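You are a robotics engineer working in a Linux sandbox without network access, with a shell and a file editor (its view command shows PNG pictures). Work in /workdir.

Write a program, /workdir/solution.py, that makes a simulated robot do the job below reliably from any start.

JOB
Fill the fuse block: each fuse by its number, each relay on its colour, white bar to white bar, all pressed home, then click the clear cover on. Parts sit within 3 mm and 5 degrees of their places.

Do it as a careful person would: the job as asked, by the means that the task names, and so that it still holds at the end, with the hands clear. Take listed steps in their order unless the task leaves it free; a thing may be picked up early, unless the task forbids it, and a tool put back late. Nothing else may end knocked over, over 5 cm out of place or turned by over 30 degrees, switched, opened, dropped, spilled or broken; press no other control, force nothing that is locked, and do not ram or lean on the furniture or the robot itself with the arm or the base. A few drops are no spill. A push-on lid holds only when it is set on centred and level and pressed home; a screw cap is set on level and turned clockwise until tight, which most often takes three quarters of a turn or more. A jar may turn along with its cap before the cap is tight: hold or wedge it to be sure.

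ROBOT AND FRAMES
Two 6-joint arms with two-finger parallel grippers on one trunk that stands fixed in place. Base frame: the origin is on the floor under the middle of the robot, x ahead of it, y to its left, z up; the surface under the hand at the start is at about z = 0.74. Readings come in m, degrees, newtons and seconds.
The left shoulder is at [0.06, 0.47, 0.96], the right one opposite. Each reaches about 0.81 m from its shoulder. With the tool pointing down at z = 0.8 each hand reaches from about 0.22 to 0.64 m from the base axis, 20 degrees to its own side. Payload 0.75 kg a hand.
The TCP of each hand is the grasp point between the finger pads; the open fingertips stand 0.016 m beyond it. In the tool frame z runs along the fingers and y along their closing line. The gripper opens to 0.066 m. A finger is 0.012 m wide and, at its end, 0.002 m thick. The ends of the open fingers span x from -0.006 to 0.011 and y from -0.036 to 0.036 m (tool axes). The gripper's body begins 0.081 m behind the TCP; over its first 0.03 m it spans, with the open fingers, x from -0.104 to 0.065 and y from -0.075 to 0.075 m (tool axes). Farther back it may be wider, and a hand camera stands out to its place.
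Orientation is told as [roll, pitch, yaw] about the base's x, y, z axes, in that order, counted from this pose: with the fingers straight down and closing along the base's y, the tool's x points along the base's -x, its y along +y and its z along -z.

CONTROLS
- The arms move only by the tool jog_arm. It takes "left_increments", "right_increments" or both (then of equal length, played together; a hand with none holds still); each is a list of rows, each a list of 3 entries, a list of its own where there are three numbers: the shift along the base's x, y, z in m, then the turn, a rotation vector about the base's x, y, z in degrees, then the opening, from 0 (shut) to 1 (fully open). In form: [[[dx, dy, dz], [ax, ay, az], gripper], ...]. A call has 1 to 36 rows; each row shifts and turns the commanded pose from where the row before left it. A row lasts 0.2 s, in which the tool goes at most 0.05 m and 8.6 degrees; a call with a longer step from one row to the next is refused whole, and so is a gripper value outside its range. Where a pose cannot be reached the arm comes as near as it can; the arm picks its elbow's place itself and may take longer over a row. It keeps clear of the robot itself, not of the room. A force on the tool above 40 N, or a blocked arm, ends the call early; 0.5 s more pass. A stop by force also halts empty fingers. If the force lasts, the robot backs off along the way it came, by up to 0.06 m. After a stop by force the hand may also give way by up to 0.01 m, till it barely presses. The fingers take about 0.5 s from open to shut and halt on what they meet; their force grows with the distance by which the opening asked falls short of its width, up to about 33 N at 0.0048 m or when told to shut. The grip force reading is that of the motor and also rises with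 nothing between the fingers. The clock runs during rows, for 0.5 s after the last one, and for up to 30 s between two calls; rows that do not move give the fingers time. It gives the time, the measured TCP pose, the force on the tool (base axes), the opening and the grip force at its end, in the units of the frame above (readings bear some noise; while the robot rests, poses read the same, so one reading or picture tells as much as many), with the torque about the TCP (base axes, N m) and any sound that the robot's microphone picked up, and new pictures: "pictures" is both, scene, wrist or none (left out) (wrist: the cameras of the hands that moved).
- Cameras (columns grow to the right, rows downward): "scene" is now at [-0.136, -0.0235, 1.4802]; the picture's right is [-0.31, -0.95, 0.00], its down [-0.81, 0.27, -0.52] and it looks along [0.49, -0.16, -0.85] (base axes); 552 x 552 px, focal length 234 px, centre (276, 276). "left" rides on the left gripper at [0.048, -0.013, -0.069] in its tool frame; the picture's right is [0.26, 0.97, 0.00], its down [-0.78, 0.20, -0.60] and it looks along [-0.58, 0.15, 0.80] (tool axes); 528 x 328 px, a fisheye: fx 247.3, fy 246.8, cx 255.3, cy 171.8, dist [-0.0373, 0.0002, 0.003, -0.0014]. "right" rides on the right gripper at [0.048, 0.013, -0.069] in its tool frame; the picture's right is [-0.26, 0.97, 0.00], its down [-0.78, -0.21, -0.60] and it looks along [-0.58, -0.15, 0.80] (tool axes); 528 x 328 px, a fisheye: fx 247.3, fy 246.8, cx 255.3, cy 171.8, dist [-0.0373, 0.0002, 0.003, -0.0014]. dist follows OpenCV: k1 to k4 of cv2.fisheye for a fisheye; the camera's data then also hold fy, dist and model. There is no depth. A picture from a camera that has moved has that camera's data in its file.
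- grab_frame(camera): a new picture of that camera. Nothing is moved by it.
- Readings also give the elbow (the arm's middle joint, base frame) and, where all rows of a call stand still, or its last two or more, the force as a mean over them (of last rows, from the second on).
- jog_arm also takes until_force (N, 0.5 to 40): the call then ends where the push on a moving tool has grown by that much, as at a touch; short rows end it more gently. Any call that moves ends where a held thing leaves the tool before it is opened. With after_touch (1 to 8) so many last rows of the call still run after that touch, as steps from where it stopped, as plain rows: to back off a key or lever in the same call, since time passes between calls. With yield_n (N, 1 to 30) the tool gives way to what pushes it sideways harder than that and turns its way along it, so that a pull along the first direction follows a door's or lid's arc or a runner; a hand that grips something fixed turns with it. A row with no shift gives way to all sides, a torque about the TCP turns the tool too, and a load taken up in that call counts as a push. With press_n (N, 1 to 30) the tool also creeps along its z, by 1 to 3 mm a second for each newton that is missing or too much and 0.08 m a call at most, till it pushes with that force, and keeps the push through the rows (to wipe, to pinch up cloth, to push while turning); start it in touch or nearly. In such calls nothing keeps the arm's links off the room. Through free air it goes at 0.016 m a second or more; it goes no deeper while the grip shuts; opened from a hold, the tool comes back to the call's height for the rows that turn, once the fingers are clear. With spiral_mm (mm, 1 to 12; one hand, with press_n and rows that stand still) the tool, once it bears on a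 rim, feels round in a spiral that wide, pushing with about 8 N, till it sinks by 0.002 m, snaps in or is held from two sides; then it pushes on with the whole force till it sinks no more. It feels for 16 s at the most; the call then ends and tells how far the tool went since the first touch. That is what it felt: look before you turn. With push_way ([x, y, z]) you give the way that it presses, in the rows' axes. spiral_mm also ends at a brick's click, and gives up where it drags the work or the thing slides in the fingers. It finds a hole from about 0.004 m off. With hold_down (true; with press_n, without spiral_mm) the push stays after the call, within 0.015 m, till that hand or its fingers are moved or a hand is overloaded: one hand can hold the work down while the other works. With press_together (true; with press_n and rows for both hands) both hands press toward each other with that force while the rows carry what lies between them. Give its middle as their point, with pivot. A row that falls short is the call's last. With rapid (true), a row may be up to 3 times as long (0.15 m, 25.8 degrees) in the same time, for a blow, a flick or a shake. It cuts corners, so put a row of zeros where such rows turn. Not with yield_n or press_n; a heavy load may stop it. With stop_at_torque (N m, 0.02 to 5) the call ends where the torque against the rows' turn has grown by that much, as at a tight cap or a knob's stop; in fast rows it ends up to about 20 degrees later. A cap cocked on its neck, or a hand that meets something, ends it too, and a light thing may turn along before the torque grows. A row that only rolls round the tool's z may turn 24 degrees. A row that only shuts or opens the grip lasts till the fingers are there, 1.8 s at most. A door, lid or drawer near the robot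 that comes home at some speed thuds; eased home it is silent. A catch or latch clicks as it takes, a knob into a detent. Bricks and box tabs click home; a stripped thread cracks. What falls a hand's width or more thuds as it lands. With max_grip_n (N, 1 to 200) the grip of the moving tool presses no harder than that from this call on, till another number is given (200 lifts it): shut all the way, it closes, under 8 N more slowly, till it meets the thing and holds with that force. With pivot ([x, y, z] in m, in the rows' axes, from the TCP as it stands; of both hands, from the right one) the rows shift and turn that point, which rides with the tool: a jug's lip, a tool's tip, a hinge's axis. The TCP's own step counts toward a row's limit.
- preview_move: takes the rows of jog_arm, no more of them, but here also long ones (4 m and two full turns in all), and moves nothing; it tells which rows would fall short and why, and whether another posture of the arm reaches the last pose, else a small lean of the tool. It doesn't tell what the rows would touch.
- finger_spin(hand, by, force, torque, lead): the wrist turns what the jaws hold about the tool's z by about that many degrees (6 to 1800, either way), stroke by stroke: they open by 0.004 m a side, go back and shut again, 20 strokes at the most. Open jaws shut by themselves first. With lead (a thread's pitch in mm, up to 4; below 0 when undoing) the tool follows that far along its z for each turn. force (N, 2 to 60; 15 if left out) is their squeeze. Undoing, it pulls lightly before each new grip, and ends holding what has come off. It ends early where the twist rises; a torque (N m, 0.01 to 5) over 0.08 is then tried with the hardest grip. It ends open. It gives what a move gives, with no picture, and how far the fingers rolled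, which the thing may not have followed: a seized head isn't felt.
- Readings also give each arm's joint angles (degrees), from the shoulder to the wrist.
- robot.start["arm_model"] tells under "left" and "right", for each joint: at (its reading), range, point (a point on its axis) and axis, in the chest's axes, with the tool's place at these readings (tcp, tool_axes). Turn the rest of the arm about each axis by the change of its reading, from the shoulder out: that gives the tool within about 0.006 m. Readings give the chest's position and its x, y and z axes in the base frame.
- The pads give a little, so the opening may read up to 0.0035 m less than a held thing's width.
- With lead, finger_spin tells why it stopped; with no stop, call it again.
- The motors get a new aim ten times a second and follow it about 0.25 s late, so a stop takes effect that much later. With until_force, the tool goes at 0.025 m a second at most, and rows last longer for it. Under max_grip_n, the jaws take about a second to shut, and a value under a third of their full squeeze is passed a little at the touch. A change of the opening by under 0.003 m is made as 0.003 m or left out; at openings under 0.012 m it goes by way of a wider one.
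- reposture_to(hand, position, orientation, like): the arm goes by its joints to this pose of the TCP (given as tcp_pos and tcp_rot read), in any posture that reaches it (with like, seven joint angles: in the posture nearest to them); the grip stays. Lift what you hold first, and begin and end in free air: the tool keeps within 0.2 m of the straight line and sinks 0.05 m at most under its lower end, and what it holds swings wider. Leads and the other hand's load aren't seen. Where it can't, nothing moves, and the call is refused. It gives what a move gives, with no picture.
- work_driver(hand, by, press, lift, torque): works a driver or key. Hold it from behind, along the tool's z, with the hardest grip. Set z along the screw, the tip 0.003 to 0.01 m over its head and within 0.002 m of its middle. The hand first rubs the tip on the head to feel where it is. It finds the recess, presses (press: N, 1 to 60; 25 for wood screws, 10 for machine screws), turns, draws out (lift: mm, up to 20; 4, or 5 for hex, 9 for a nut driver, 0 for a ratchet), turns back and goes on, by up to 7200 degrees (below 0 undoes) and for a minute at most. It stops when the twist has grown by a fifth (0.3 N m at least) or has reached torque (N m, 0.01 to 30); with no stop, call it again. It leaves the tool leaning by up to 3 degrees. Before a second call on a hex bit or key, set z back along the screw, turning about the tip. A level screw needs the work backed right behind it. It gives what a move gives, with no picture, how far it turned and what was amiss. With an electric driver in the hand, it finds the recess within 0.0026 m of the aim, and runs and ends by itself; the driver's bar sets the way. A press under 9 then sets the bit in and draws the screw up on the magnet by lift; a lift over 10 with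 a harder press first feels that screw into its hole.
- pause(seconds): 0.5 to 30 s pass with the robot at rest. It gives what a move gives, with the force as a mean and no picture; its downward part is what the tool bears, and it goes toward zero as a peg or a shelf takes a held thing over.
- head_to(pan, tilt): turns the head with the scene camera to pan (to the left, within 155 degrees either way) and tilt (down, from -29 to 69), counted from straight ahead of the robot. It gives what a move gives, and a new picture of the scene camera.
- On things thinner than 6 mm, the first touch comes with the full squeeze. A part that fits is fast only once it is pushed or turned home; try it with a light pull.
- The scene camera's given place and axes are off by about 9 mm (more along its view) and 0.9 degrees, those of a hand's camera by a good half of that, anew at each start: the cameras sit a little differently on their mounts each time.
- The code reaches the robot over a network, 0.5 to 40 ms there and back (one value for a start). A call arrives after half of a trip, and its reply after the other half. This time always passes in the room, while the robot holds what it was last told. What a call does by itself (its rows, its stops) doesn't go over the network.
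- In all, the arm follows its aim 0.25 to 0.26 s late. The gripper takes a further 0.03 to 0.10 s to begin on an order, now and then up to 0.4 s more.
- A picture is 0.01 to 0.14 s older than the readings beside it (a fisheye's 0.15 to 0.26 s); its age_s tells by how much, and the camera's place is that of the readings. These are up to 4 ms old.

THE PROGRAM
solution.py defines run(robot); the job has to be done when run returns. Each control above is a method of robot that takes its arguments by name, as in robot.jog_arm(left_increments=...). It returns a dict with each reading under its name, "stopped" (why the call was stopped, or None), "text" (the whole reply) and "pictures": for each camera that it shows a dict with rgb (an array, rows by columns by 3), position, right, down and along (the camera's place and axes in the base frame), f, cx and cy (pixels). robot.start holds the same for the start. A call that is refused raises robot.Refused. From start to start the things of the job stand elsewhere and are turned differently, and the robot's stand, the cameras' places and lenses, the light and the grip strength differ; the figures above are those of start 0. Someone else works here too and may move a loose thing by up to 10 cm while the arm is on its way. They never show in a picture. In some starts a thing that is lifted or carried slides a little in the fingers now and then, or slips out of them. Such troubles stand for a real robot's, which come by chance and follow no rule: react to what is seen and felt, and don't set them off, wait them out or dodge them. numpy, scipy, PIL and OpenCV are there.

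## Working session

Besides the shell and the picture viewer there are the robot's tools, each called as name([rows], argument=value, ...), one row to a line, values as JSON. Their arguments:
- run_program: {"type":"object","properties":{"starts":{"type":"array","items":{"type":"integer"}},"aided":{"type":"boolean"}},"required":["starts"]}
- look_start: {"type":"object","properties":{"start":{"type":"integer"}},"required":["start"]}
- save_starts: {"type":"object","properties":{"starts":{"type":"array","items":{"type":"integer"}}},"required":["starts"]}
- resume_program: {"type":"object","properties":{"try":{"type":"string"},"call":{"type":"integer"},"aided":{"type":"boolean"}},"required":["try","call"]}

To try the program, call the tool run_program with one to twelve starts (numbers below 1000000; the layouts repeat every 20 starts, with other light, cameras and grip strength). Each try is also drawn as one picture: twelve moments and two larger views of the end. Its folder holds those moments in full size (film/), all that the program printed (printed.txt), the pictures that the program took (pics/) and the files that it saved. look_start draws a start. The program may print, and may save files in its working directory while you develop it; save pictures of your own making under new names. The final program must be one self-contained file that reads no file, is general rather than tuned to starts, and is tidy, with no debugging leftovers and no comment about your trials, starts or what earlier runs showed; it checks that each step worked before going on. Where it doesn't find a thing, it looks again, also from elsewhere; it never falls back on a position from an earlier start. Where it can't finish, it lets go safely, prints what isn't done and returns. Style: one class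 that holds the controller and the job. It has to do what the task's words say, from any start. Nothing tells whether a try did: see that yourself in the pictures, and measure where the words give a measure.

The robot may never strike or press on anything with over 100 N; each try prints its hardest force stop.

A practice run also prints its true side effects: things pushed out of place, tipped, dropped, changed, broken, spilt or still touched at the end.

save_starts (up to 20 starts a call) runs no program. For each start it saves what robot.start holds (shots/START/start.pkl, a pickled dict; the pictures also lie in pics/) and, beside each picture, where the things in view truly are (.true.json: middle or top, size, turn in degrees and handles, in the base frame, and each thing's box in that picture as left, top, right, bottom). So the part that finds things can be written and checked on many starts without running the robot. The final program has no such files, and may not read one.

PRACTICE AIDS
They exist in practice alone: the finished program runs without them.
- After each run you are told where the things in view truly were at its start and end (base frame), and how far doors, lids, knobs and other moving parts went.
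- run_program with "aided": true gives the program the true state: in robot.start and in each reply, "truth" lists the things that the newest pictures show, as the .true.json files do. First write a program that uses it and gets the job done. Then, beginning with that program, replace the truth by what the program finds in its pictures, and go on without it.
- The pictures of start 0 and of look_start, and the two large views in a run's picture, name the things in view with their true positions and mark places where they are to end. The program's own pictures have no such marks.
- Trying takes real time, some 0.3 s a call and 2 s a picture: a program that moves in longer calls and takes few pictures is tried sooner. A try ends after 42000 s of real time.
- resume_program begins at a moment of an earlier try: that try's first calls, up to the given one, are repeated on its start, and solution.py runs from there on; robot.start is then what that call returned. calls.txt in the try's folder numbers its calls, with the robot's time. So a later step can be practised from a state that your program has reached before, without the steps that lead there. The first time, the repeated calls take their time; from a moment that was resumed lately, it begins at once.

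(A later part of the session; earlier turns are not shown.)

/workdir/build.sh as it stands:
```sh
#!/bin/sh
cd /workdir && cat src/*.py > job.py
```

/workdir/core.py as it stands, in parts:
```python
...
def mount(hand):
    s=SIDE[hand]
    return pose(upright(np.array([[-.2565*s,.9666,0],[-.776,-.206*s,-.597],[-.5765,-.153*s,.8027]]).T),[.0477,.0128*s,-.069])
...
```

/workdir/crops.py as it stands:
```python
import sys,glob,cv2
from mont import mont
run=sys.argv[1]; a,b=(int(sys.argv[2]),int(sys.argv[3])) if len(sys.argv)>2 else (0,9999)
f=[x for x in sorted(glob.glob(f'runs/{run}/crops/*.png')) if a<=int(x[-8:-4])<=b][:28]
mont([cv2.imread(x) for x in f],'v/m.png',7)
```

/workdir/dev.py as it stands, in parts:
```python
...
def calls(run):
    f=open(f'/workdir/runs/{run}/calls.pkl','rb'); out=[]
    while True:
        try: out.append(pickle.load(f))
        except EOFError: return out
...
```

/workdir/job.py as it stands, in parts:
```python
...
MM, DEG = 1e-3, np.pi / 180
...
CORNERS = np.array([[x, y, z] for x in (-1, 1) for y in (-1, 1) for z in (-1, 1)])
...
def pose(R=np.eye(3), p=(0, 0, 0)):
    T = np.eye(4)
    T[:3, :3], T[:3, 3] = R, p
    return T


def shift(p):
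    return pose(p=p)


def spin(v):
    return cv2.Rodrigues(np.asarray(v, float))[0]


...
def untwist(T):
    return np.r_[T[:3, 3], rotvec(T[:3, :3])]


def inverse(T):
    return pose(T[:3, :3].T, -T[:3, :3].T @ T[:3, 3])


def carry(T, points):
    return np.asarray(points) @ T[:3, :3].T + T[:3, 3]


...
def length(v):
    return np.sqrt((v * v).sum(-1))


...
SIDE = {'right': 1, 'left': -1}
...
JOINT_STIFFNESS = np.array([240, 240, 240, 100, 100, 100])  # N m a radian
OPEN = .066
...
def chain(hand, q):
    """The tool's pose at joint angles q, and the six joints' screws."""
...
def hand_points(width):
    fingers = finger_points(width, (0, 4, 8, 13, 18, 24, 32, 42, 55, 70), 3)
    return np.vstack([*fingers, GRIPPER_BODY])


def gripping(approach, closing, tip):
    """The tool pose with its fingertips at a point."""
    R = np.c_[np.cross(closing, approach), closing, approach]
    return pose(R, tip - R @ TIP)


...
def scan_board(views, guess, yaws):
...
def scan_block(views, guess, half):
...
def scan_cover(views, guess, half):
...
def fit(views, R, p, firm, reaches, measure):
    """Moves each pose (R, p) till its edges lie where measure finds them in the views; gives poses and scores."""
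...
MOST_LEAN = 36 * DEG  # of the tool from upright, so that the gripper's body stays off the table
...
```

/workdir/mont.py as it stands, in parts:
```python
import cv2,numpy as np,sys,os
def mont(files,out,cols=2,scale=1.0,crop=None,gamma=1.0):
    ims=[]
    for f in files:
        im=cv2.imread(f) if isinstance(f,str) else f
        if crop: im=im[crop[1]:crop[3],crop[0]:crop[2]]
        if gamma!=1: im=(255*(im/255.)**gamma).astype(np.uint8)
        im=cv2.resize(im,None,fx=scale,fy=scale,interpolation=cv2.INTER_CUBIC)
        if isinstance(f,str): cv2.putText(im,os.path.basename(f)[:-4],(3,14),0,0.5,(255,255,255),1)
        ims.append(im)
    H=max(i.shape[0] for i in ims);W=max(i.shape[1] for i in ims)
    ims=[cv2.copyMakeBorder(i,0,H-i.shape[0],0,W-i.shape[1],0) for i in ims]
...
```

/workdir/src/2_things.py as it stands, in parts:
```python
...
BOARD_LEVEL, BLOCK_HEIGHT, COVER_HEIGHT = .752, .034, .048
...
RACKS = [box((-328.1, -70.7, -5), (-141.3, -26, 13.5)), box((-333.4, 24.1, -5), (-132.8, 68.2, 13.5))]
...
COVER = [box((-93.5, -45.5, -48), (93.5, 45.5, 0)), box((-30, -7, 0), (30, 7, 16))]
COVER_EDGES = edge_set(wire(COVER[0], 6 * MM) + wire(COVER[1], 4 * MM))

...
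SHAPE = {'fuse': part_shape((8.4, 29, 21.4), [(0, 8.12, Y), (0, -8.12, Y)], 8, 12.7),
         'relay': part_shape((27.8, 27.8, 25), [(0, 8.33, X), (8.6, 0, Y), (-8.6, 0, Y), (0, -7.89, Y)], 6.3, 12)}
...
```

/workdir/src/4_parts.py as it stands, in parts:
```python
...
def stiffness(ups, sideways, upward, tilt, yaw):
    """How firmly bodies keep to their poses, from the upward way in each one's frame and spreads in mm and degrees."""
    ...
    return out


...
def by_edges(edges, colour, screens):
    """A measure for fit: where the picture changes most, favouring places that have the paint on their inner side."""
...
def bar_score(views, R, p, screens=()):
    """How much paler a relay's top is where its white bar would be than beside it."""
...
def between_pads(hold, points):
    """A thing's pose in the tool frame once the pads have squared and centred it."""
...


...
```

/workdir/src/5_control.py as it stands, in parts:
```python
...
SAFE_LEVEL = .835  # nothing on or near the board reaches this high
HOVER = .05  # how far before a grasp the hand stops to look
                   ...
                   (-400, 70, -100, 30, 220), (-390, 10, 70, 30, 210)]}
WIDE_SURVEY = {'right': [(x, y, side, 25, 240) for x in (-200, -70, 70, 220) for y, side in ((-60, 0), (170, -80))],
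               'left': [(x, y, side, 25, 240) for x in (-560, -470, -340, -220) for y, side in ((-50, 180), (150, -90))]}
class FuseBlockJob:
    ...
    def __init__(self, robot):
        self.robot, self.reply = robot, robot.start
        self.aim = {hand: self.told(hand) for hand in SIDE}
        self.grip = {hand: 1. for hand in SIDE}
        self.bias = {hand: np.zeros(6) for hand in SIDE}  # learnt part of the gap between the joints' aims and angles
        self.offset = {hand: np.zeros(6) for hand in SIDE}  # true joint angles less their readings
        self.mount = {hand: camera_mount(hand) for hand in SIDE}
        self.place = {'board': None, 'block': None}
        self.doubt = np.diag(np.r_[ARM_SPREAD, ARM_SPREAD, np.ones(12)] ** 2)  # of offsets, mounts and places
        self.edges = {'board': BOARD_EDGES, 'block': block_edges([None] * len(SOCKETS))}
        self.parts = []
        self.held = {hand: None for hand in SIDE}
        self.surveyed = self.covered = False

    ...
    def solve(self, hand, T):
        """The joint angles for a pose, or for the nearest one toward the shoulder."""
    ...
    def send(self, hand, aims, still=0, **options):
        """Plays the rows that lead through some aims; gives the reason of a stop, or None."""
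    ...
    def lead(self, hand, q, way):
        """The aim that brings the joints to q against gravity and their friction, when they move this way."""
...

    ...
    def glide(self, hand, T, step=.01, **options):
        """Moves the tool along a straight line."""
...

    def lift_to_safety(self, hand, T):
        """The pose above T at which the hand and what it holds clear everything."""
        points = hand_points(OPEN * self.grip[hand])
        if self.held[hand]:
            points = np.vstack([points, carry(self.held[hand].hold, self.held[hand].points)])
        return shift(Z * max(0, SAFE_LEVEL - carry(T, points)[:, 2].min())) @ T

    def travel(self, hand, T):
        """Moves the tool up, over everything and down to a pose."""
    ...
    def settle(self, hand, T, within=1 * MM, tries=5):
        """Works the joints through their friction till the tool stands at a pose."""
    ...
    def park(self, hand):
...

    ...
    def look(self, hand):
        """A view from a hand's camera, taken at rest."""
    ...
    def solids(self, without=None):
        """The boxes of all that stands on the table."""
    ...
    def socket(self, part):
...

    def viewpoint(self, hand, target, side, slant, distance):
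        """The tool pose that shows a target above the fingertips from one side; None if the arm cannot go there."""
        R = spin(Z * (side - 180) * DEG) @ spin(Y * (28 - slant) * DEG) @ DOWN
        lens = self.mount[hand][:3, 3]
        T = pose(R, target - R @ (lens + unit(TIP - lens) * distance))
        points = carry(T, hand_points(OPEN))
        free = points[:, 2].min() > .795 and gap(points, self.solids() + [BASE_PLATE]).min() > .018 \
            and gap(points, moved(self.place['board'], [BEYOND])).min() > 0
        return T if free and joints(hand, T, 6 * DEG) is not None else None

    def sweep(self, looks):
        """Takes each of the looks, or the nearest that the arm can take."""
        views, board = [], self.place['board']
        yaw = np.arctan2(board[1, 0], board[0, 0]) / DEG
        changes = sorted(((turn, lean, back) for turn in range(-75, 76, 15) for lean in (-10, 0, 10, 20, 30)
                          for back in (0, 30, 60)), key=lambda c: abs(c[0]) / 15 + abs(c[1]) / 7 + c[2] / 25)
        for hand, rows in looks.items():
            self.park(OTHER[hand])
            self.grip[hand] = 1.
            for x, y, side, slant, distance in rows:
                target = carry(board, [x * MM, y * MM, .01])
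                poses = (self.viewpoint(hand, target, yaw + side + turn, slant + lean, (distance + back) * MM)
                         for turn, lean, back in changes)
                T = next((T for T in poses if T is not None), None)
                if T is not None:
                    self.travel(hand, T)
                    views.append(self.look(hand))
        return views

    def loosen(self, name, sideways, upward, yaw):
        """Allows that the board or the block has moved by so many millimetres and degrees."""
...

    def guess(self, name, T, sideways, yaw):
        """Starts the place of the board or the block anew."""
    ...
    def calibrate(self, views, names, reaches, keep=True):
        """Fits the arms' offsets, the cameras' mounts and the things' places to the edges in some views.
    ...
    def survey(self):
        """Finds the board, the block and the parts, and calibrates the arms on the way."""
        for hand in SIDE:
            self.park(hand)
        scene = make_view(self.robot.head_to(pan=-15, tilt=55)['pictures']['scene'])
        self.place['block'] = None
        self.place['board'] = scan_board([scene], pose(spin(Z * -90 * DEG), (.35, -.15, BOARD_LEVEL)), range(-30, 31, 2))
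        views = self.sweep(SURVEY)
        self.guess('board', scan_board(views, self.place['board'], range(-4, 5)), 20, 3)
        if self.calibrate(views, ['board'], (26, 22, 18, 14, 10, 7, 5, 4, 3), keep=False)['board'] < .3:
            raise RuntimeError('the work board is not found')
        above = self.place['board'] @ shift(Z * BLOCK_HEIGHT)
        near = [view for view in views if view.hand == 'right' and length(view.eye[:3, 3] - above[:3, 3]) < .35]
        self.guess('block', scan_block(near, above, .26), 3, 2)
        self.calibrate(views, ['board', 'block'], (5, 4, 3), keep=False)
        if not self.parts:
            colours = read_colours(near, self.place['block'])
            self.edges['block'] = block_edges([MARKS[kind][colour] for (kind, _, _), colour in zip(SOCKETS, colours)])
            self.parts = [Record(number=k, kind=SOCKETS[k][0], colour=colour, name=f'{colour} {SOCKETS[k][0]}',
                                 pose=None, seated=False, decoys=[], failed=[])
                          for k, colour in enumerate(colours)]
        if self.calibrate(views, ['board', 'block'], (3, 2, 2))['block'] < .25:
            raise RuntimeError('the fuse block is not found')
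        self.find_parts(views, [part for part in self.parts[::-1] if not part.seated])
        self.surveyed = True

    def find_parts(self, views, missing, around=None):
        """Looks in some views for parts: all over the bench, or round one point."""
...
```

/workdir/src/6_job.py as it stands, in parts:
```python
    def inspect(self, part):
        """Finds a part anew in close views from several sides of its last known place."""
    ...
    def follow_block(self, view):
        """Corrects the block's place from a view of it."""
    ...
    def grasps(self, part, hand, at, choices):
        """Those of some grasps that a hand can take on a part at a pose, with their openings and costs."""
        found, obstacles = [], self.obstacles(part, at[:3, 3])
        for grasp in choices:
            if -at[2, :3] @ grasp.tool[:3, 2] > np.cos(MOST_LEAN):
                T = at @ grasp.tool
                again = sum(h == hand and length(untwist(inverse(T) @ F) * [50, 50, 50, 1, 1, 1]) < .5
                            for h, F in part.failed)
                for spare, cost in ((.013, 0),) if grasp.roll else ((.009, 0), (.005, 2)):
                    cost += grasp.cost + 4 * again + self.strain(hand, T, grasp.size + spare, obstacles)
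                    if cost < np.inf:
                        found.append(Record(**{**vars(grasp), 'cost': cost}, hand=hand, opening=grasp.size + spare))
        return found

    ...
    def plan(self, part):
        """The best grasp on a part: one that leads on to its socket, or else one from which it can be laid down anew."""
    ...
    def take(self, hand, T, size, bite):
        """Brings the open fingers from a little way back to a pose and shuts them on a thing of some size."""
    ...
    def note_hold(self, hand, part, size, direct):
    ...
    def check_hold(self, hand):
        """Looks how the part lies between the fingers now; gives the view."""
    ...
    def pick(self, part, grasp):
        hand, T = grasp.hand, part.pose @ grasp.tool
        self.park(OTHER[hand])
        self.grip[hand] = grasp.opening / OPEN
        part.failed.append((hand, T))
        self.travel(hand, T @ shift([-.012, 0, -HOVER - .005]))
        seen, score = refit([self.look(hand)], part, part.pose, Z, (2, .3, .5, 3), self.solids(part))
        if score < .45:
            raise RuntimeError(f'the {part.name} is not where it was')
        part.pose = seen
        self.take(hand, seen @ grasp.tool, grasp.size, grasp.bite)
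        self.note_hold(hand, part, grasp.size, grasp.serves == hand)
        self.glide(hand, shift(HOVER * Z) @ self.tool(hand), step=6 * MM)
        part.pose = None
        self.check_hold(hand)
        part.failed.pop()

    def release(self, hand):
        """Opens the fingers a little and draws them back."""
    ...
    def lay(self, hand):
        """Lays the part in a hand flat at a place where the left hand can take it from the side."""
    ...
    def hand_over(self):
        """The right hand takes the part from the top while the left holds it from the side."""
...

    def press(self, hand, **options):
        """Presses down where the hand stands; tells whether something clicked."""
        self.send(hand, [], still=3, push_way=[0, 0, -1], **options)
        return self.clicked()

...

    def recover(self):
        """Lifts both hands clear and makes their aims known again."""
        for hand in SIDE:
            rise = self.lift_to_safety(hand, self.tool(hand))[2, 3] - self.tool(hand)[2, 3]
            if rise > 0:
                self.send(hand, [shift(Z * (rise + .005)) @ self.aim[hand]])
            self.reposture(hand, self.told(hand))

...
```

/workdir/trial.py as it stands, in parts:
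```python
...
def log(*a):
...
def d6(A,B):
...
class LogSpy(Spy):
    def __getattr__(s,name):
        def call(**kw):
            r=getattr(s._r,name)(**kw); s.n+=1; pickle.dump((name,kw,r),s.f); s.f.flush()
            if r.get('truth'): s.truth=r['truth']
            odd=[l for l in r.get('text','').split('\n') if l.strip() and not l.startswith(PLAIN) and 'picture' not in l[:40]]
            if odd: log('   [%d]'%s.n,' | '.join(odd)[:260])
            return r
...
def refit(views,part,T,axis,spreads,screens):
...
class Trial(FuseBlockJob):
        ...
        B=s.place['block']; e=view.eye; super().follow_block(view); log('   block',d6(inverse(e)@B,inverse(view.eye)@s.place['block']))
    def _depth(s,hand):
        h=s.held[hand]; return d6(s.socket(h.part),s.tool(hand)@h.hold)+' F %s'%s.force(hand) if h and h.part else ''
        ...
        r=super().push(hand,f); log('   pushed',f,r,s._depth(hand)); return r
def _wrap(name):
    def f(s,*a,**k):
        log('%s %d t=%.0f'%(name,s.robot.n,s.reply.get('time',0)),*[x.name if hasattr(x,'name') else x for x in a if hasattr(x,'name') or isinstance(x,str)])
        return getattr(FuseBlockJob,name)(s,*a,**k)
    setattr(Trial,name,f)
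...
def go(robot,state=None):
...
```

```bash
cd /workdir; cat > lg.sh <<'E'
#!/bin/sh
# compact log: lg.sh RUN [from-line] [count]
sed -e 's/the commanded pose now lies on the row.s line, as far along as the tool got//; s/the force on the tool changed by as much as was asked/touch/; s/the commanded pose is now the measured one//; s/  */ /g; s/\[ /[/g; s/ \]/]/g; s/check_hold/hold/' runs/$1/log.txt | tail -n +${2:-1} | head -${3:-60} | cut -c1-${4:-230}
E
chmod +x lg.sh; ./lg.sh 020_start60 1 48; echo; ./lg.sh 020_start67 1 50; python3 crops.py 020_start60
```

```text
survey 2 t=3
inspect 34 t=78 green fuse
 plan green fuse [266. 128. 744.] sc 1.02 lead 0.35 err [6.9 -1.7 0.] tilt 90/88 l direct c2.9 lean0 sz29+9 roll0 bite7
pick 40 t=100 green fuse
 refit 42 pick sc 0.73 [0.1 0.2 0.4] [-0.7 0.1 0.] err [6.8 -1.3 -0.] tilt 90/88
 take 48 [0.8 -0.4 -0.2] [0. -0.3 -0.4] w 27.7 F [-2.5 3.8 4.8]
 refit 50 hold sc 0.49 [-0.3 -0.2 -2.] [0.1 -1.9 -0.] err [6.8 -3.1 0.8] tilt 88/89
hand_over 50 t=116
 refit 52 hold sc 0.95 [2.3 0.3 2.1] [0. -3.5 -0.] err [4.3 -6.1 0.] tilt 42/45
 refit 57 hand_over sc 0.62 [-3.1 -0.7 -0.4] [0.2 -3.3 0.1] err [3.6 -3.8 0.2] tilt 38/45
 take 61 [0.2 0.5 0.1] [-0.2 -0.2 -0.] w 8.1 F [-4.6 -10.6 1.1]
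 refit 65 hold sc 0.59 [-0.7 0.5 -0.5] [-0.5 -0. -0.1] err [2.9 -2.5 1.7] tilt 38/41
insert 65 t=146
 refit 67 hold sc 0.60 [-0.2 0.3 -0.5] [-0.2 0. -0.] err [1.9 -1.3 0.8] tilt 0/3
 block [-0.5 -0.3 0.] [0. -0. -0.1]
 refit 69 hold sc 0.62 [-0.1 -0.1 -0.3] [0.4 0. -0.] err [1.5 -2.1 1.] tilt 0/3
 block [-0.2 -0.3 -0.] [0. -0. -0.1]
 before press [0.1 1.2 16.3] [0. 0. -0.3] F [-6.2 -5.2 1.5]
 [76] the right tool went since the first touch: [0.0014, -0.003, 0.0]
 pressed False [1.4 5.1 13.2] [1.5 1.6 -1.7] F [4.6 6.9 12.2]
!! 78 RuntimeError('the green fuse did not find its socket')
insert 81 t=178
 refit 83 hold sc 0.65 [0.3 0.1 -0.1] [-0.8 -0.1 0.] err [1.7 -1.5 0.7] tilt 1/1
 block [0.1 0.1 -0.] [0. -0. 0.1]
 refit 85 hold sc 0.68 [-0.1 -0. -0.1] [-0. 0. -0.] err [2.2 -0.7 0.5] tilt 0/0
 block [-0.2 -0.2 -0.] [-0. -0. -0.]
 before press [0.4 0.1 15.1] [0. -0.2 0.1] F [7.6 6.3 -4.5]
 [88] the right tool went since the first touch: [-0.0004, -0.0002, -0.012] | heard: snap | stopped in row 3 (right hand): it sank and bears again, or is held from two sides; 
 pressed True [-1.6 1.9 0.1] [1.1 1. 0.3] F [1.1 1.2 3.1]
 plan yellow fuse [285. -38. 776.] sc 0.71 lead 0.20 err [3.5 -1.3 -1.3] tilt 0/0 r direct c1.2 lean0 sz8+9 roll0 bite11
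pick 91 t=193 yellow fuse
 refit 93 pick sc 0.64 [0.2 -0.4 -0.] [0. -0.2 -1.5] err [3.2 -1.6 -1.3] tilt 0/0
 take 98 [0.7 -0. 0.2] [-0.3 0.1 0.3] w 7.3 F [0.6 0.4 2.6]
 refit 100 hold sc 0.61 [-0.1 0.4 -0.1] [-0.6 -0. -0.] err [3.3 -1.3 -1.5] tilt 1/0
insert 100 t=204
 refit 102 hold sc 0.61 [-0.3 0.3 -0.3] [0.4 -0. -0.] err [2.6 -2.2 -1.1] tilt 1/1
 block [0.2 0.2 -0.] [0. -0. 0.1]
 refit 105 hold sc 0.67 [-0. 0. -0.1] [0.1 -0. -0.] err [2.4 -1.4 -0.9] tilt 0/0
 block [-0.1 0.1 0.] [-0. -0. -0.]
 before press [-0.9 0.4 17.3] [-0.2 0. -0.] F [-0.3 -0.3 -6.2]
 [112] the right tool went since the first touch: [-0.0003, -0.0012, -0.0003]
 pressed False [-6.8 6.8 10.9] [2.3 3. 0.3] F [5.1 6.8 9.]
!! 114 RuntimeError('the yellow fuse did not find its socket')
insert 117 t=237
 refit 119 hold sc 0.72 [0.1 0. 0.2] [-1.2 -0. 0.] err [3.2 -1.3 -1.7] tilt 1/1
 block [0. 0. -0.] [0. -0. 0.]
 refit 122 hold sc 0.70 [0. -0.1 0.] [-0.5 0. 0.] err [2.5 -2.2 -1.9] tilt 0/0
 block [-0. 0. -0.] [-0. 0. -0.1]

survey 2 t=4
 plan green fuse [298. 156. 776.] sc 0.68 lead 0.22 err [-0.2 -1.2 -0.9] tilt 0/0 l LAY c10.2 lean35 sz29+9 roll0 bite14
pick 35 t=73 green fuse
 refit 38 pick sc 0.66 [1. -0.9 -0.] [0. -0.1 0.4] err [-1.1 -2.3 -0.9] tilt 0/0
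 take 46 [1.9 -1.5 -0.2] [0.3 -0.1 0.2] w 28.4 F [-4.7 4.1 3.6]
 refit 48 hold sc 0.80 [0. 0. 0.2] [-0. 0.2 0.] err [-0.4 -2.5 -0.5] tilt 1/0
lay 48 t=109 left
 refit 51 hold sc 0.67 [-0.2 0. 0.2] [-0. -1. -0.] err [1. -1.6 -1.1] tilt 70/71
inspect 55 t=124 green fuse
 plan green fuse [350. 289. 745.] sc 0.91 lead 0.37 err [0.5 -1.7 0.5] tilt 90/88 l direct c2.9 lean0 sz29+9 roll0 bite7
pick 61 t=139 green fuse
 refit 63 pick sc 0.71 [0.1 -0.6 0.8] [2.3 -0. -0.2] err [1.3 -1.5 0.4] tilt 90/88
 take 70 [-1.5 -1.4 0.8] [0.2 0.2 -0.1] w 27.7 F [2.1 0. 4.5]
 refit 72 hold sc 0.48 [1. -0.1 -0.1] [-0. -2. 0.] err [1.5 -1.6 -1.] tilt 88/88
hand_over 72 t=157
 refit 75 hold sc 0.73 [0.1 -0.1 -0.1] [-0. -2.5 0.] err [-0.9 -2.3 -1.4] tilt 42/45
 refit 80 hand_over sc 0.65 [-0.5 0.8 1.5] [0.2 -1. -0.5] err [-0.6 -1.9 -0.4] tilt 41/45
 take 84 [-0.4 -0.3 0.7] [0.1 -0.1 0.2] w 8.1 F [-3.7 -6.8 1.4]
 refit 88 hold sc 0.56 [-0.5 -0.2 -0.9] [-0.3 0.1 -0.1] err [-0.3 -1. -1.2] tilt 41/44
insert 88 t=188
 refit 90 hold sc 0.76 [-0.1 0. -0.4] [-0.3 -0. -0.] err [0.4 -1.2 -0.8] tilt 0/2
 block [-0. -0.1 -0.1] [0. 0. -0.1]
 refit 93 hold sc 0.60 [-0.1 0.1 -0.1] [0.3 -0. -0.1] err [0.3 -1.4 -0.7] tilt 1/2
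 block [-0. -0.2 0.] [0. 0. -0.1]
 before press [-0.6 -0.2 16.1] [0.1 0.3 -0.] F [6.2 9.1 -4.2]
 [97] the right tool went since the first touch: [-0.0023, -0.0029, -0.0129] | heard: snap | stopped in row 3 (right hand): it sank and bears again, or is held from two sides; 
 pressed True [-1.3 0.5 -1.4] [1.7 2.4 0.7] F [4.3 6. 4.2]
 plan yellow fuse [297. 94. 776.] sc 0.72 lead 0.24 err [0. -1.1 -1.] tilt 0/0 r direct c5.7 lean15 sz8+13 roll-15 bite12
pick 100 t=210 yellow fuse
 refit 102 pick sc 0.58 [-0.1 -0.2 -0.] [0.1 0.1 0.6] err [-0.2 -1. -1.] tilt 0/0
 take 106 [-0.5 0.1 1.] [0.3 -0.1 -0.2] w 9.0 F [0.5 -2.5 6.1]
 refit 108 hold sc 0.53 [-0.1 0.2 0.] [0.4 -0. -0.] err [-0.1 -1. -1.8] tilt 15/14
insert 108 t=221
 refit 110 hold sc 0.56 [-0. 0.1 0.1] [0.5 -0. -0.] err [1.1 -0.5 -2.5] tilt 0/1
!! 110 RuntimeError('the fuse block is not where it was')
survey 113 t=227
!! 115 ValueError('matmul: Input operand 0 does not have enough dimensions (has 0, gufunc core with signature (n?,k),(k,m?)->(n?,m?) requires 1)')
```

View /workdir/v/m.png

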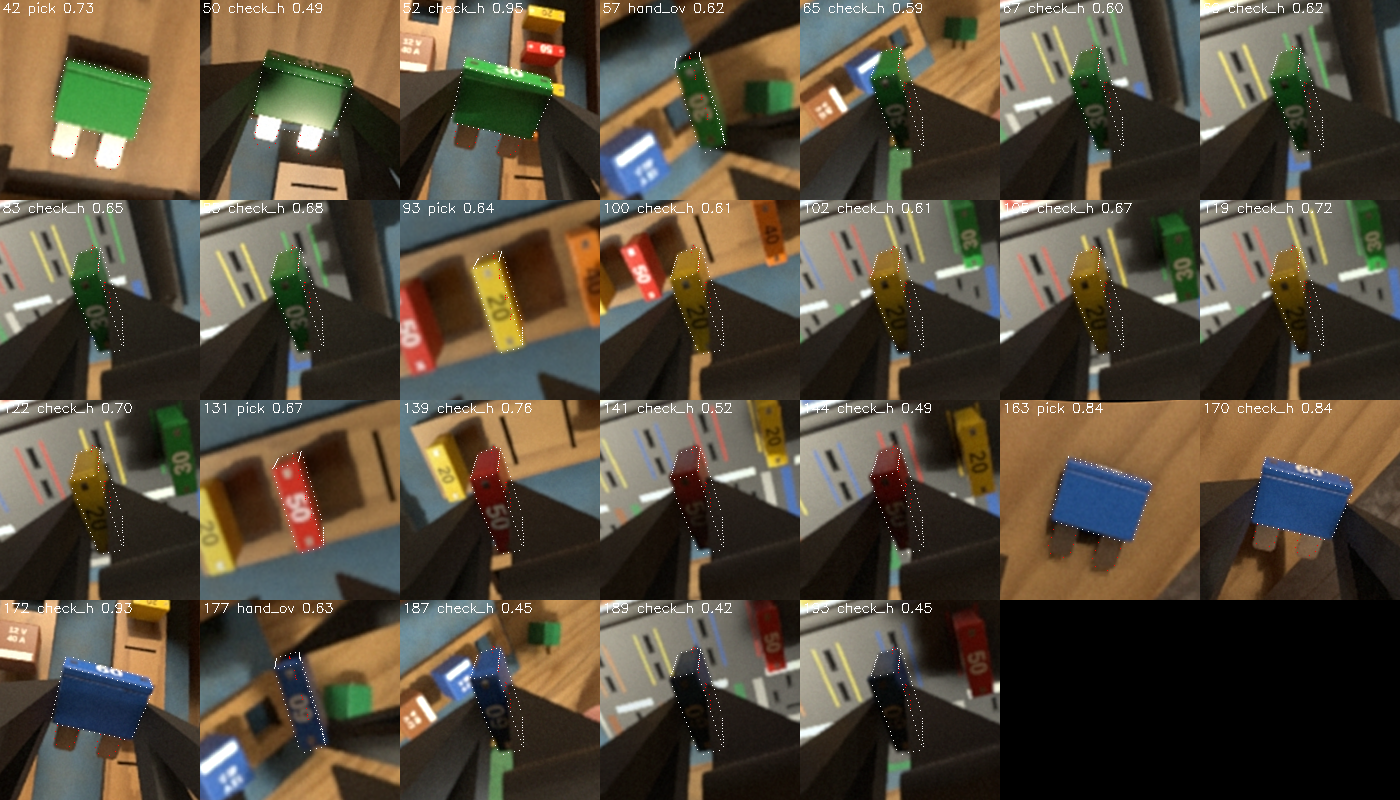

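```bash
cd /workdir && ./lg.sh 020_start60 49 22; cat > cl.py <<'E'
import sys; from dev import *
L=calls(sys.argv[1]); h=sys.argv[2]
for n in range(int(sys.argv[3]),int(sys.argv[4])+1):
    name,kw,r=L[n]; rows=kw.get(h+'_increments')
    b=[t for t in r.get('truth',[]) if t['name']=='fuse block']
    print(n,name[:4],len(rows) if rows else '-','t%.1f'%r['time'],np.array(r[h+'_tcp_pos'])*1000,r[h+'_tcp_rot'],'F',r[h+'_contact_force'],'w%.1f'%(1000*r[h+'_grip_width']),(b[0]['centre'][:2],b[0]['yaw']) if b and r.get('pictures') else '')
E
python3 cl.py 020_start67 right 100 110
```

```text
 before press [0.4 0.1 15.8] [0.1 -0.1 -0.] F [-5.7 -6.3 0.9]
 [126] the right tool went since the first touch: [0.0003, 0.0005, -0.0063] | heard: snap | stopped in row 3 (right hand): the force on the tool passed its limit at 43 N (the readings are from after the stop); 
 pressed True [-1.2 2.1 -1.6] [-0.2 -0.4 -0.2] F [-1.4 -1.7 1.6]
 plan red fuse [285. -69. 776.] sc 0.84 lead 0.29 err [4.2 -1.1 -1.2] tilt 0/0 r direct c1.2 lean0 sz8+9 roll0 bite11
pick 129 t=252 red fuse
 refit 131 pick sc 0.67 [0.1 -0.7 -0.] [-0. -0.2 -0.6] err [3.5 -1.3 -1.3] tilt 0/0
 take 137 [0.7 -0.9 0.4] [-0. 0. 0.] w 7.6 F [-1.4 0. 4.1]
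 refit 139 hold sc 0.76 [-0. 0.3 -0.2] [-0.5 -0. -0.] err [3.6 -1.9 -1.1] tilt 1/0
insert 139 t=265
 refit 141 hold sc 0.52 [-0. 1. 0.5] [0.8 0. -0.] err [3.5 -2.7 -0.4] tilt 1/0
 block [0. 0.2 0.] [0. 0. -0.]
 refit 144 hold sc 0.49 [0. -0.1 -0.1] [0.9 -0. 0.] err [2.7 -2. -0.8] tilt 1/1
 block [-0.1 -0.1 0.] [-0. 0. -0.1]
 before press [0.2 0.7 16.5] [0.1 0.1 -0.2] F [-4.9 -5.9 2.]
 [151] the right tool went since the first touch: [0.0008, 0.0, -0.0114] | heard: snap | stopped in row 3 (right hand): the force on the tool passed its limit at 40 N (the readings are from after the stop); 
 pressed True [-1. 2.7 -0.4] [0. -0.1 -0.2] F [-1.2 0.2 2.]
inspect 154 t=282 blue fuse
 plan blue fuse [261. 186. 744.] sc 1.09 lead 0.47 err [8.6 -1.1 0.1] tilt 90/88 l direct c3.9 lean0 sz29+9 roll0 bite7
pick 161 t=302 blue fuse
 refit 163 pick sc 0.84 [0.1 -0.3 0.8] [1. 0.1 0.] err [8.7 -2. 0.] tilt 90/88
 take 168 [-1.8 -0.7 -0.4] [-0.1 -0.6 0.2] w 27.7 F [3.5 -1.8 9.1]
 refit 170 hold sc 0.84 [1.6 -0. 1.2] [-0.1 -6.7 0.1] err [8.3 -2.9 -1.9] tilt 84/89
100 repo - t210.2 [336.3 -55.1 835.1] [2.3, 0.8, 0.8] F [-0.4, 1.9, 3.0] w15.0 
101 jog_ 10 t212.7 [310.4  74.4 844.3] [16.1, 2.0, 0.6] F [2.2, 5.5, 2.8] w20.9 
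102 jog_ 1 t213.4 [310.5  74.2 844. ] [16.1, 2.0, 0.5] F [1.9, 5.5, 1.6] w20.9 ([0.346, -0.125], -91.0)
103 jog_ 1 t214.2 [301.7  76.  844.6] [16.4, 1.4, 1.0] F [8.6, 15.3, -1.8] w20.9 
104 jog_ 4 t215.5 [302.6  85.  811.1] [16.4, 1.6, 0.5] F [-6.0, -15.2, 1.0] w20.9 
105 jog_ 7 t217.4 [303.3  89.9 795.5] [16.2, 1.5, 0.7] F [-5.2, -14.1, 2.1] w20.9 
106 jog_ 1 t218.3 [303.5  89.6 795. ] [16.1, 1.4, 0.8] F [0.5, -2.5, 6.1] w9.0 
107 jog_ 9 t220.6 [301.   90.7 850.1] [16.4, 1.3, 1.3] F [-0.5, -1.6, -5.4] w7.0 
108 jog_ 1 t221.3 [301.   90.7 850.4] [16.4, 1.3, 1.3] F [-0.9, -0.7, -3.4] w7.0 ([0.336, -0.127], -89.0)
109 jog_ 12 t224.3 [338.6 -82.3 865.7] [1.6, 2.3, 0.4] F [-0.4, -2.7, 2.9] w7.0 
110 jog_ 1 t225.0 [338.5 -82.3 865.4] [1.6, 2.4, 0.4] F [-1.1, -0.8, 2.8] w7.0 ([0.336, -0.127], -89.0)
```

```bash
cd /workdir
python3 - <<'E'
p='src/5_control.py'; s=open(p).read()
s=s.replace('''        points = hand_points(OPEN * self.grip[hand])
        if self.held[hand]:
            points = np.vstack([points, carry(self.held[hand].hold, self.held[hand].points)])
        return shift(Z * max(0, SAFE_LEVEL - carry(T, points)[:, 2].min())) @ T
''','''        return shift(Z * max(0, SAFE_LEVEL - carry(T, self.bulk(hand))[:, 2].min())) @ T
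''')
s=s.replace('''    def lift_to_safety(self, hand, T):''','''    def bulk(self, hand):
        """Points on the hand and on what it holds, in the tool frame."""
        held, points = self.held[hand], hand_points(OPEN * self.grip[hand])
        return np.vstack([points, carry(held.hold, held.points)]) if held else points

    def lift_to_safety(self, hand, T):''')
s=s.replace("        points = carry(T, hand_points(OPEN))\n        free =","        points = carry(T, self.bulk(hand))\n        free =")
s=s.replace("            self.grip[hand] = 1.\n            for x, y","            self.grip[hand] = 0. if self.held[hand] else 1.\n            for x, y")
s=s.replace("        self.place['block'] = None\n        self.place['board'] = scan_board([scene]","        before = inverse(self.place['board']) @ self.place['block'] if self.parts else None\n        self.place['board'] = scan_board([scene]")
s=s.replace('''        self.guess('block', scan_block(near, above, .26), 3, 2)
        self.calibrate(views, ['board', 'block'], (5, 4, 3), keep=False)
''','''        for T in ([] if before is None else [self.place['board'] @ before]) + [None]:
            self.guess('block', scan_block(near, above, .26) if T is None else T, 3, 2)
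            if self.calibrate(views, ['board', 'block'], (5, 4, 3), keep=False)['block'] > .45:
                break
''')
s=s.replace("        self.find_parts(views, [part for part in self.parts[::-1] if not part.seated])","        in_hand = [held.part for held in self.held.values() if held]\n        self.find_parts(views, [p for p in self.parts[::-1] if not p.seated and not any(p is q for q in in_hand)])")
s=s.replace("WIDE_SURVEY =","""BLOCK_LOOKS = [(0, 0, -90, 25, 200), (-30, 0, 0, 40, 180), (0, 10, 80, 30, 200), (30, 0, -160, 35, 180)]
COVER_LOOKS = [(0, 0, side, 25, 250) for side in (-90, -170, 10, 80)]
WIDE_SURVEY =""")
s=s.replace('''    def sweep(self, looks):
        """Takes each of the looks, or the nearest that the arm can take."""
        views, board = [], self.place['board']
        yaw = np.arctan2(board[1, 0], board[0, 0]) / DEG
''','''    def sweep(self, looks, about=np.zeros(3)):
        """Takes each of the looks, or the nearest that the arm can take, at places counted from a point on the board."""
        views, board = [], self.place['board']
        yaw = np.arctan2(board[1, 0], board[0, 0]) / DEG
''')
s=s.replace("target = carry(board, [x * MM, y * MM, .01])","target = carry(board, about + [x * MM, y * MM, .01])")
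open(p,'w').write(s)

p='src/6_job.py'; s=open(p).read()
s=s.replace("            if -at[2, :3] @ grasp.tool[:3, 2] > np.cos(MOST_LEAN):","            if -at[2, :3] @ grasp.tool[:3, 2] > np.cos(MOST_LEAN) and not (grasp.roll and at[2, 2] > .98):")
s=s.replace('''        self.note_hold(hand, part, grasp.size, grasp.serves == hand)
''','''        self.note_hold(hand, part, grasp.size, grasp.serves == hand)
        off = inverse(self.socket(part)) @ seen
        if self.held[hand].direct and length(off[:2, 3]) < 3 * MM and off[2, 3] < 8 * MM and off[2, 2] > .98:
            return self.press_home(hand, self.seat(self.held[hand]), again=True)
''')
a=s.index("    def press(self, hand, **options):"); b=s.index("    def recover(self):")
new='''    def bear(self, hand, home, force, circle=0):
        """Presses straight down over a pose, through the joints' give, and circles with the wrist by some millimetres.

        Gives the tool's height over that pose, and whether something clicked.
        """
        T = shift(Z * (self.tool(hand)[2, 3] - home[2, 3])) @ home
        q = self.solve(hand, T)
        screws, way = chain(hand, q)[1], (self.solve(hand, shift(-.01 * Z) @ T) - q) / (.1 * DEG)
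        q = q - self.offset[hand] - force * (screws[:3] + np.cross(screws[3:].T, T[:3, 3]).T)[2] / JOINT_STIFFNESS
        turns = np.arange(1, 33) / 32 if circle else []
        swings = [circle * MM / .22 * (.2 + .8 * t) * np.array([0, 0, 0, np.cos(25.1 * t), np.sin(25.1 * t), 0]) for t in turns]
        self.send(hand, [self.lead(hand, q + swing, way) for swing in [0, *swings, 0]], still=1)
        heard = ' '.join(line for line in self.reply['text'].split('\\n') if 'heard' in line)
        return self.tool(hand)[2, 3] - home[2, 3], 'snap' in heard or 'click' in heard

    def feel_in(self, hand, home, depth):
        """Sets the held thing on the rim of its place, some depth above home, and feels round till it sinks in."""
        T = shift(Z * (depth + 3 * MM)) @ home
        self.glide(hand, T)
        self.settle(hand, T, .7 * MM)
        self.glide(hand, shift(Z * (depth - MM)) @ home, step=1.5 * MM)
        for circle in (0, 3.5, 5, 6.5):
            for force, radius in ((6, circle), (11, 0)):
                height, clicked = self.bear(hand, home, force, radius)
                if clicked or height < depth - 4.5 * MM:
                    return True, clicked
        self.glide(hand, shift(Z * (depth + .04)) @ home)
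        return False, False

    def press_home(self, hand, home, clicked=False, again=False):
        """Presses ever harder till the held thing clicks, then lets it go."""
        part = self.held[hand].part
        for force in (14, 18, 23, 28, 34, 42, 50):
            if not clicked:
                height, clicked = self.bear(hand, home, force)
                if height < -3.5 * MM or again and force > 30 and height < 1.5 * MM:
                    break
        self.bear(hand, home, 20)
        height = self.bear(hand, home, 0)[0]
        if part:
            part.pose = self.tool(hand) @ self.held[hand].hold
            part.seated = clicked or again and height < 1.5 * MM
        self.release(hand)
        return clicked

    def seat(self, held):
        """The tool's pose with the held thing at home; all but a relay go in either way round."""
        home = self.socket(held.part) if held.part else self.place['block'] @ shift(COVER_SEAT * Z)
        turns = (0,) if held.part and held.part.kind == 'relay' else (0, 180)
        poses = [home @ pose(spin(Z * turn * DEG)) @ inverse(held.hold) for turn in turns]
        return min(poses, key=lambda T: abs(self.solve('right', T)[5]))

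    def find_bar(self, hand):
        """Turns the frame of the relay in a hand to where its white bar is seen."""
        held, view = self.held[hand], self.check_hold(hand)
        ways = [held.hold @ pose(spin(Z * turn * DEG)) for turn in range(0, 360, 90)]
        T = view.eye @ inverse(self.mount[hand]) @ ways
        self.bars = bars = bar_score([view], T[:, :3, :3], T[:, :3, 3])
        held.hold = ways[bars.argmax()]

    def insert(self):
        """Feels the part in the right hand into its socket and presses it home."""
        hand, held = 'right', self.held['right']
        part, pins = held.part, SHAPE[held.part.kind].pin_length
        self.park('left')
        if part.kind == 'relay':
            self.find_bar(hand)
        self.travel(hand, shift(Z * (pins + .04)) @ self.seat(held))
        self.follow_block(self.check_hold(hand))
        self.glide(hand, shift(Z * (pins + .01)) @ self.seat(held))
        self.follow_block(self.check_hold(hand))
        entered, clicked = self.feel_in(hand, self.seat(held), pins)
        if not entered:
            raise RuntimeError(f'the {part.name} did not find its socket')
        if not self.press_home(hand, self.seat(held), clicked):
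            part.failed.append((None, part.pose))
            raise RuntimeError(f'the {part.name} did not click home')

    def check_seats(self):
        """Looks whether every part sits level and right down in its socket."""
        views = self.sweep({'right': BLOCK_LOOKS}, carry(inverse(self.place['board']), self.place['block'][:3, 3]))
        self.loosen('block', 1, .1, 1)
        if self.calibrate(views, ['block'], (6, 4, 3, 2, 2))['block'] < .3:
            self.surveyed = False
            raise RuntimeError('the fuse block is not where it was')
        for part in self.parts:
            T, score = refit(views, part, self.socket(part), Z, (1, 3, 2, 2), self.solids(part)[len(RACKS):])
            off = untwist(inverse(self.socket(part)) @ T)
            if score < .4 or length(off[:3]) > 2.2 * MM or length(off[3:]) > 4 * DEG:
                part.seated, part.pose = len(part.failed) > 2 and score > .4, T
                part.failed.append((None, T))
        self.checked = all(part.seated for part in self.parts)

    def fit_cover(self, views, T, axis, spreads, reaches):
        R, p, score = fit(views, T[None, :3, :3], T[None, :3, 3], stiffness(axis @ T[None, :3, :3], *spreads), reaches,
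                          by_edges(COVER_EDGES, None, self.solids()))
        return pose(R[0], p[0]), score[0]

    def close_cover(self):
        """Takes the cover by its handle and clicks it onto the block."""
        hand, board = 'right', self.place['board']
        about = np.array([.24, 0, COVER_HEIGHT])
        views = self.sweep({hand: COVER_LOOKS}, about)
        cover, score = self.fit_cover(views, scan_cover(views, board @ shift(about), .24), Z, (4, .3, .2, 3),
                                      (6, 5, 4, 3, 2, 2))
        if score < .3:
            raise RuntimeError('the cover is not found')
        grasps = [gripping(-Z, side * Y, 3 * MM * Z) for side in (-1, 1)]
        grasp, size = min(grasps, key=lambda g: abs(self.solve(hand, cover @ g)[5])), 2 * COVER[1].half[1]
        self.grip[hand] = (size + .02) / OPEN
        self.travel(hand, cover @ grasp @ shift([-.012, 0, -HOVER]))
        cover, score = self.fit_cover([self.look(hand)], cover, Z, (1.5, .2, .1, 1), (5, 4, 3, 2, 2))
        self.take(hand, cover @ grasp, size, .013)
        held = self.held[hand] = Record(part=None, size=size, boxes=COVER, points=carry(COVER[0].pose, CORNERS * COVER[0].half))
        held.hold = between_pads(inverse(self.tool(hand)) @ cover, held.points)
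        self.travel(hand, shift(.05 * Z) @ self.seat(held))
        view = self.look(hand)
        tool = view.eye @ inverse(self.mount[hand])
        self.fit_cover([view], tool @ held.hold, tool[:3, 1], (1.5, .3, .5, 2), (8, 6, 4, 3, 2))
        entered, clicked = self.feel_in(hand, self.seat(held), .014)
        if not entered:
            raise RuntimeError('the cover did not go over the block')
        self.covered = self.press_home(hand, self.seat(held), clicked)
        views = self.sweep({hand: COVER_LOOKS[:2]}, carry(inverse(board), self.place['block'][:3, 3]))
        self.fit_cover(views, self.place['block'] @ shift(COVER_SEAT * Z), Z, (1, 2, 1, 1), (5, 4, 3, 2, 2))
        self.park(hand)

    # --------------------------------------------------------------------------------------------------------- the job

    def step(self):
        """Does what comes next."""
        hand = next((hand for hand in SIDE if self.held[hand]), None)
        left = sorted((part for part in self.parts if not part.seated), key=lambda part: len(part.failed) // 2)
        known = [part for part in left if part.pose is not None]
        if not self.surveyed:
            self.survey()
        elif hand and not self.held[hand].direct:
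            self.lay(hand)
        elif hand == 'left':
            self.hand_over()
        elif hand == 'right':
            self.insert()
        elif known:
            part = known[0]
            if part.failed or part.pose[2, 2] < .999:
                self.inspect(part)
            grasp = self.plan(part)
            if grasp is None:
                part.failed.append((None, part.pose))
                raise RuntimeError(f'the {part.name} cannot be grasped as it lies')
            self.pick(part, grasp)
        elif left:
            self.surveyed = False
            raise RuntimeError('not found: ' + ', '.join(part.name for part in left))
        elif not self.checked:
            self.check_seats()
        else:
            self.close_cover()

'''
s=s[:a]+new+s[b:]
open(p,'w').write(s)
p='src/2_things.py'; s=open(p).read()
s=s.replace("COVER_EDGES =","COVER_SEAT = .034  # the roof's height over the block's top\nCOVER_EDGES =")
open(p,'w').write(s)
p='src/5_control.py'; s=open(p).read()
s=s.replace("self.surveyed = self.covered = False","self.surveyed = self.checked = self.covered = False")
open(p,'w').write(s)

p='trial.py'; s=open(p).read()
a=s.index("    def _depth("); b=s.index("def _wrap")
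s=s[:a]+'''    def bear(s,hand,home,force,circle=0):
        r=super().bear(hand,home,force,circle); v=untwist(s.tool(hand)@s.held[hand].hold@inverse(home@s.held[hand].hold)); p=(s.tool(hand)@s.held[hand].hold)[:3,3]-(home@s.held[hand].hold)[:3,3]
        log('   bear',s.robot.n,force,circle or '',np.round(p/MM,1),np.round(v[3:]/DEG,1),'F',np.round(s.force(hand)),'CLICK' if r[1] else ''); return r
    def find_bar(s,hand):
        super().find_bar(hand); log('   bars',np.round(s.bars*100))
    def fit_cover(s,views,T,*a):
        U,sc=super().fit_cover(views,T,*a); t=[t for t in s.robot.truth if 'cover' in t['name']]; n=s.robot.n
        log('   cover',n,'sc %.2f'%sc,d6(T,U),'err %s yaw %.1f/%s'%(np.round((carry(U,[0,0,-.016])-t[0]['centre'])/MM,1),np.arctan2(U[1,0],U[0,0])/DEG,t[0]['yaw']) if t else '')
        os.makedirs('covers',exist_ok=True); pickle.dump(([Record(**{**vars(v),'maps':{}}) for v in views],T,U,a,s.solids()),open('covers/%04d.pkl'%n,'wb'))
        return U,sc
'''+s[b:]
s=s.replace("            if odd: log(","            odd=[l for l in odd if 'heard: snap' not in l]\n            if odd: log(")
open(p,'w').write(s)
E
./build.sh; python3 -c "import trial"
```

```text
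(no output)
```

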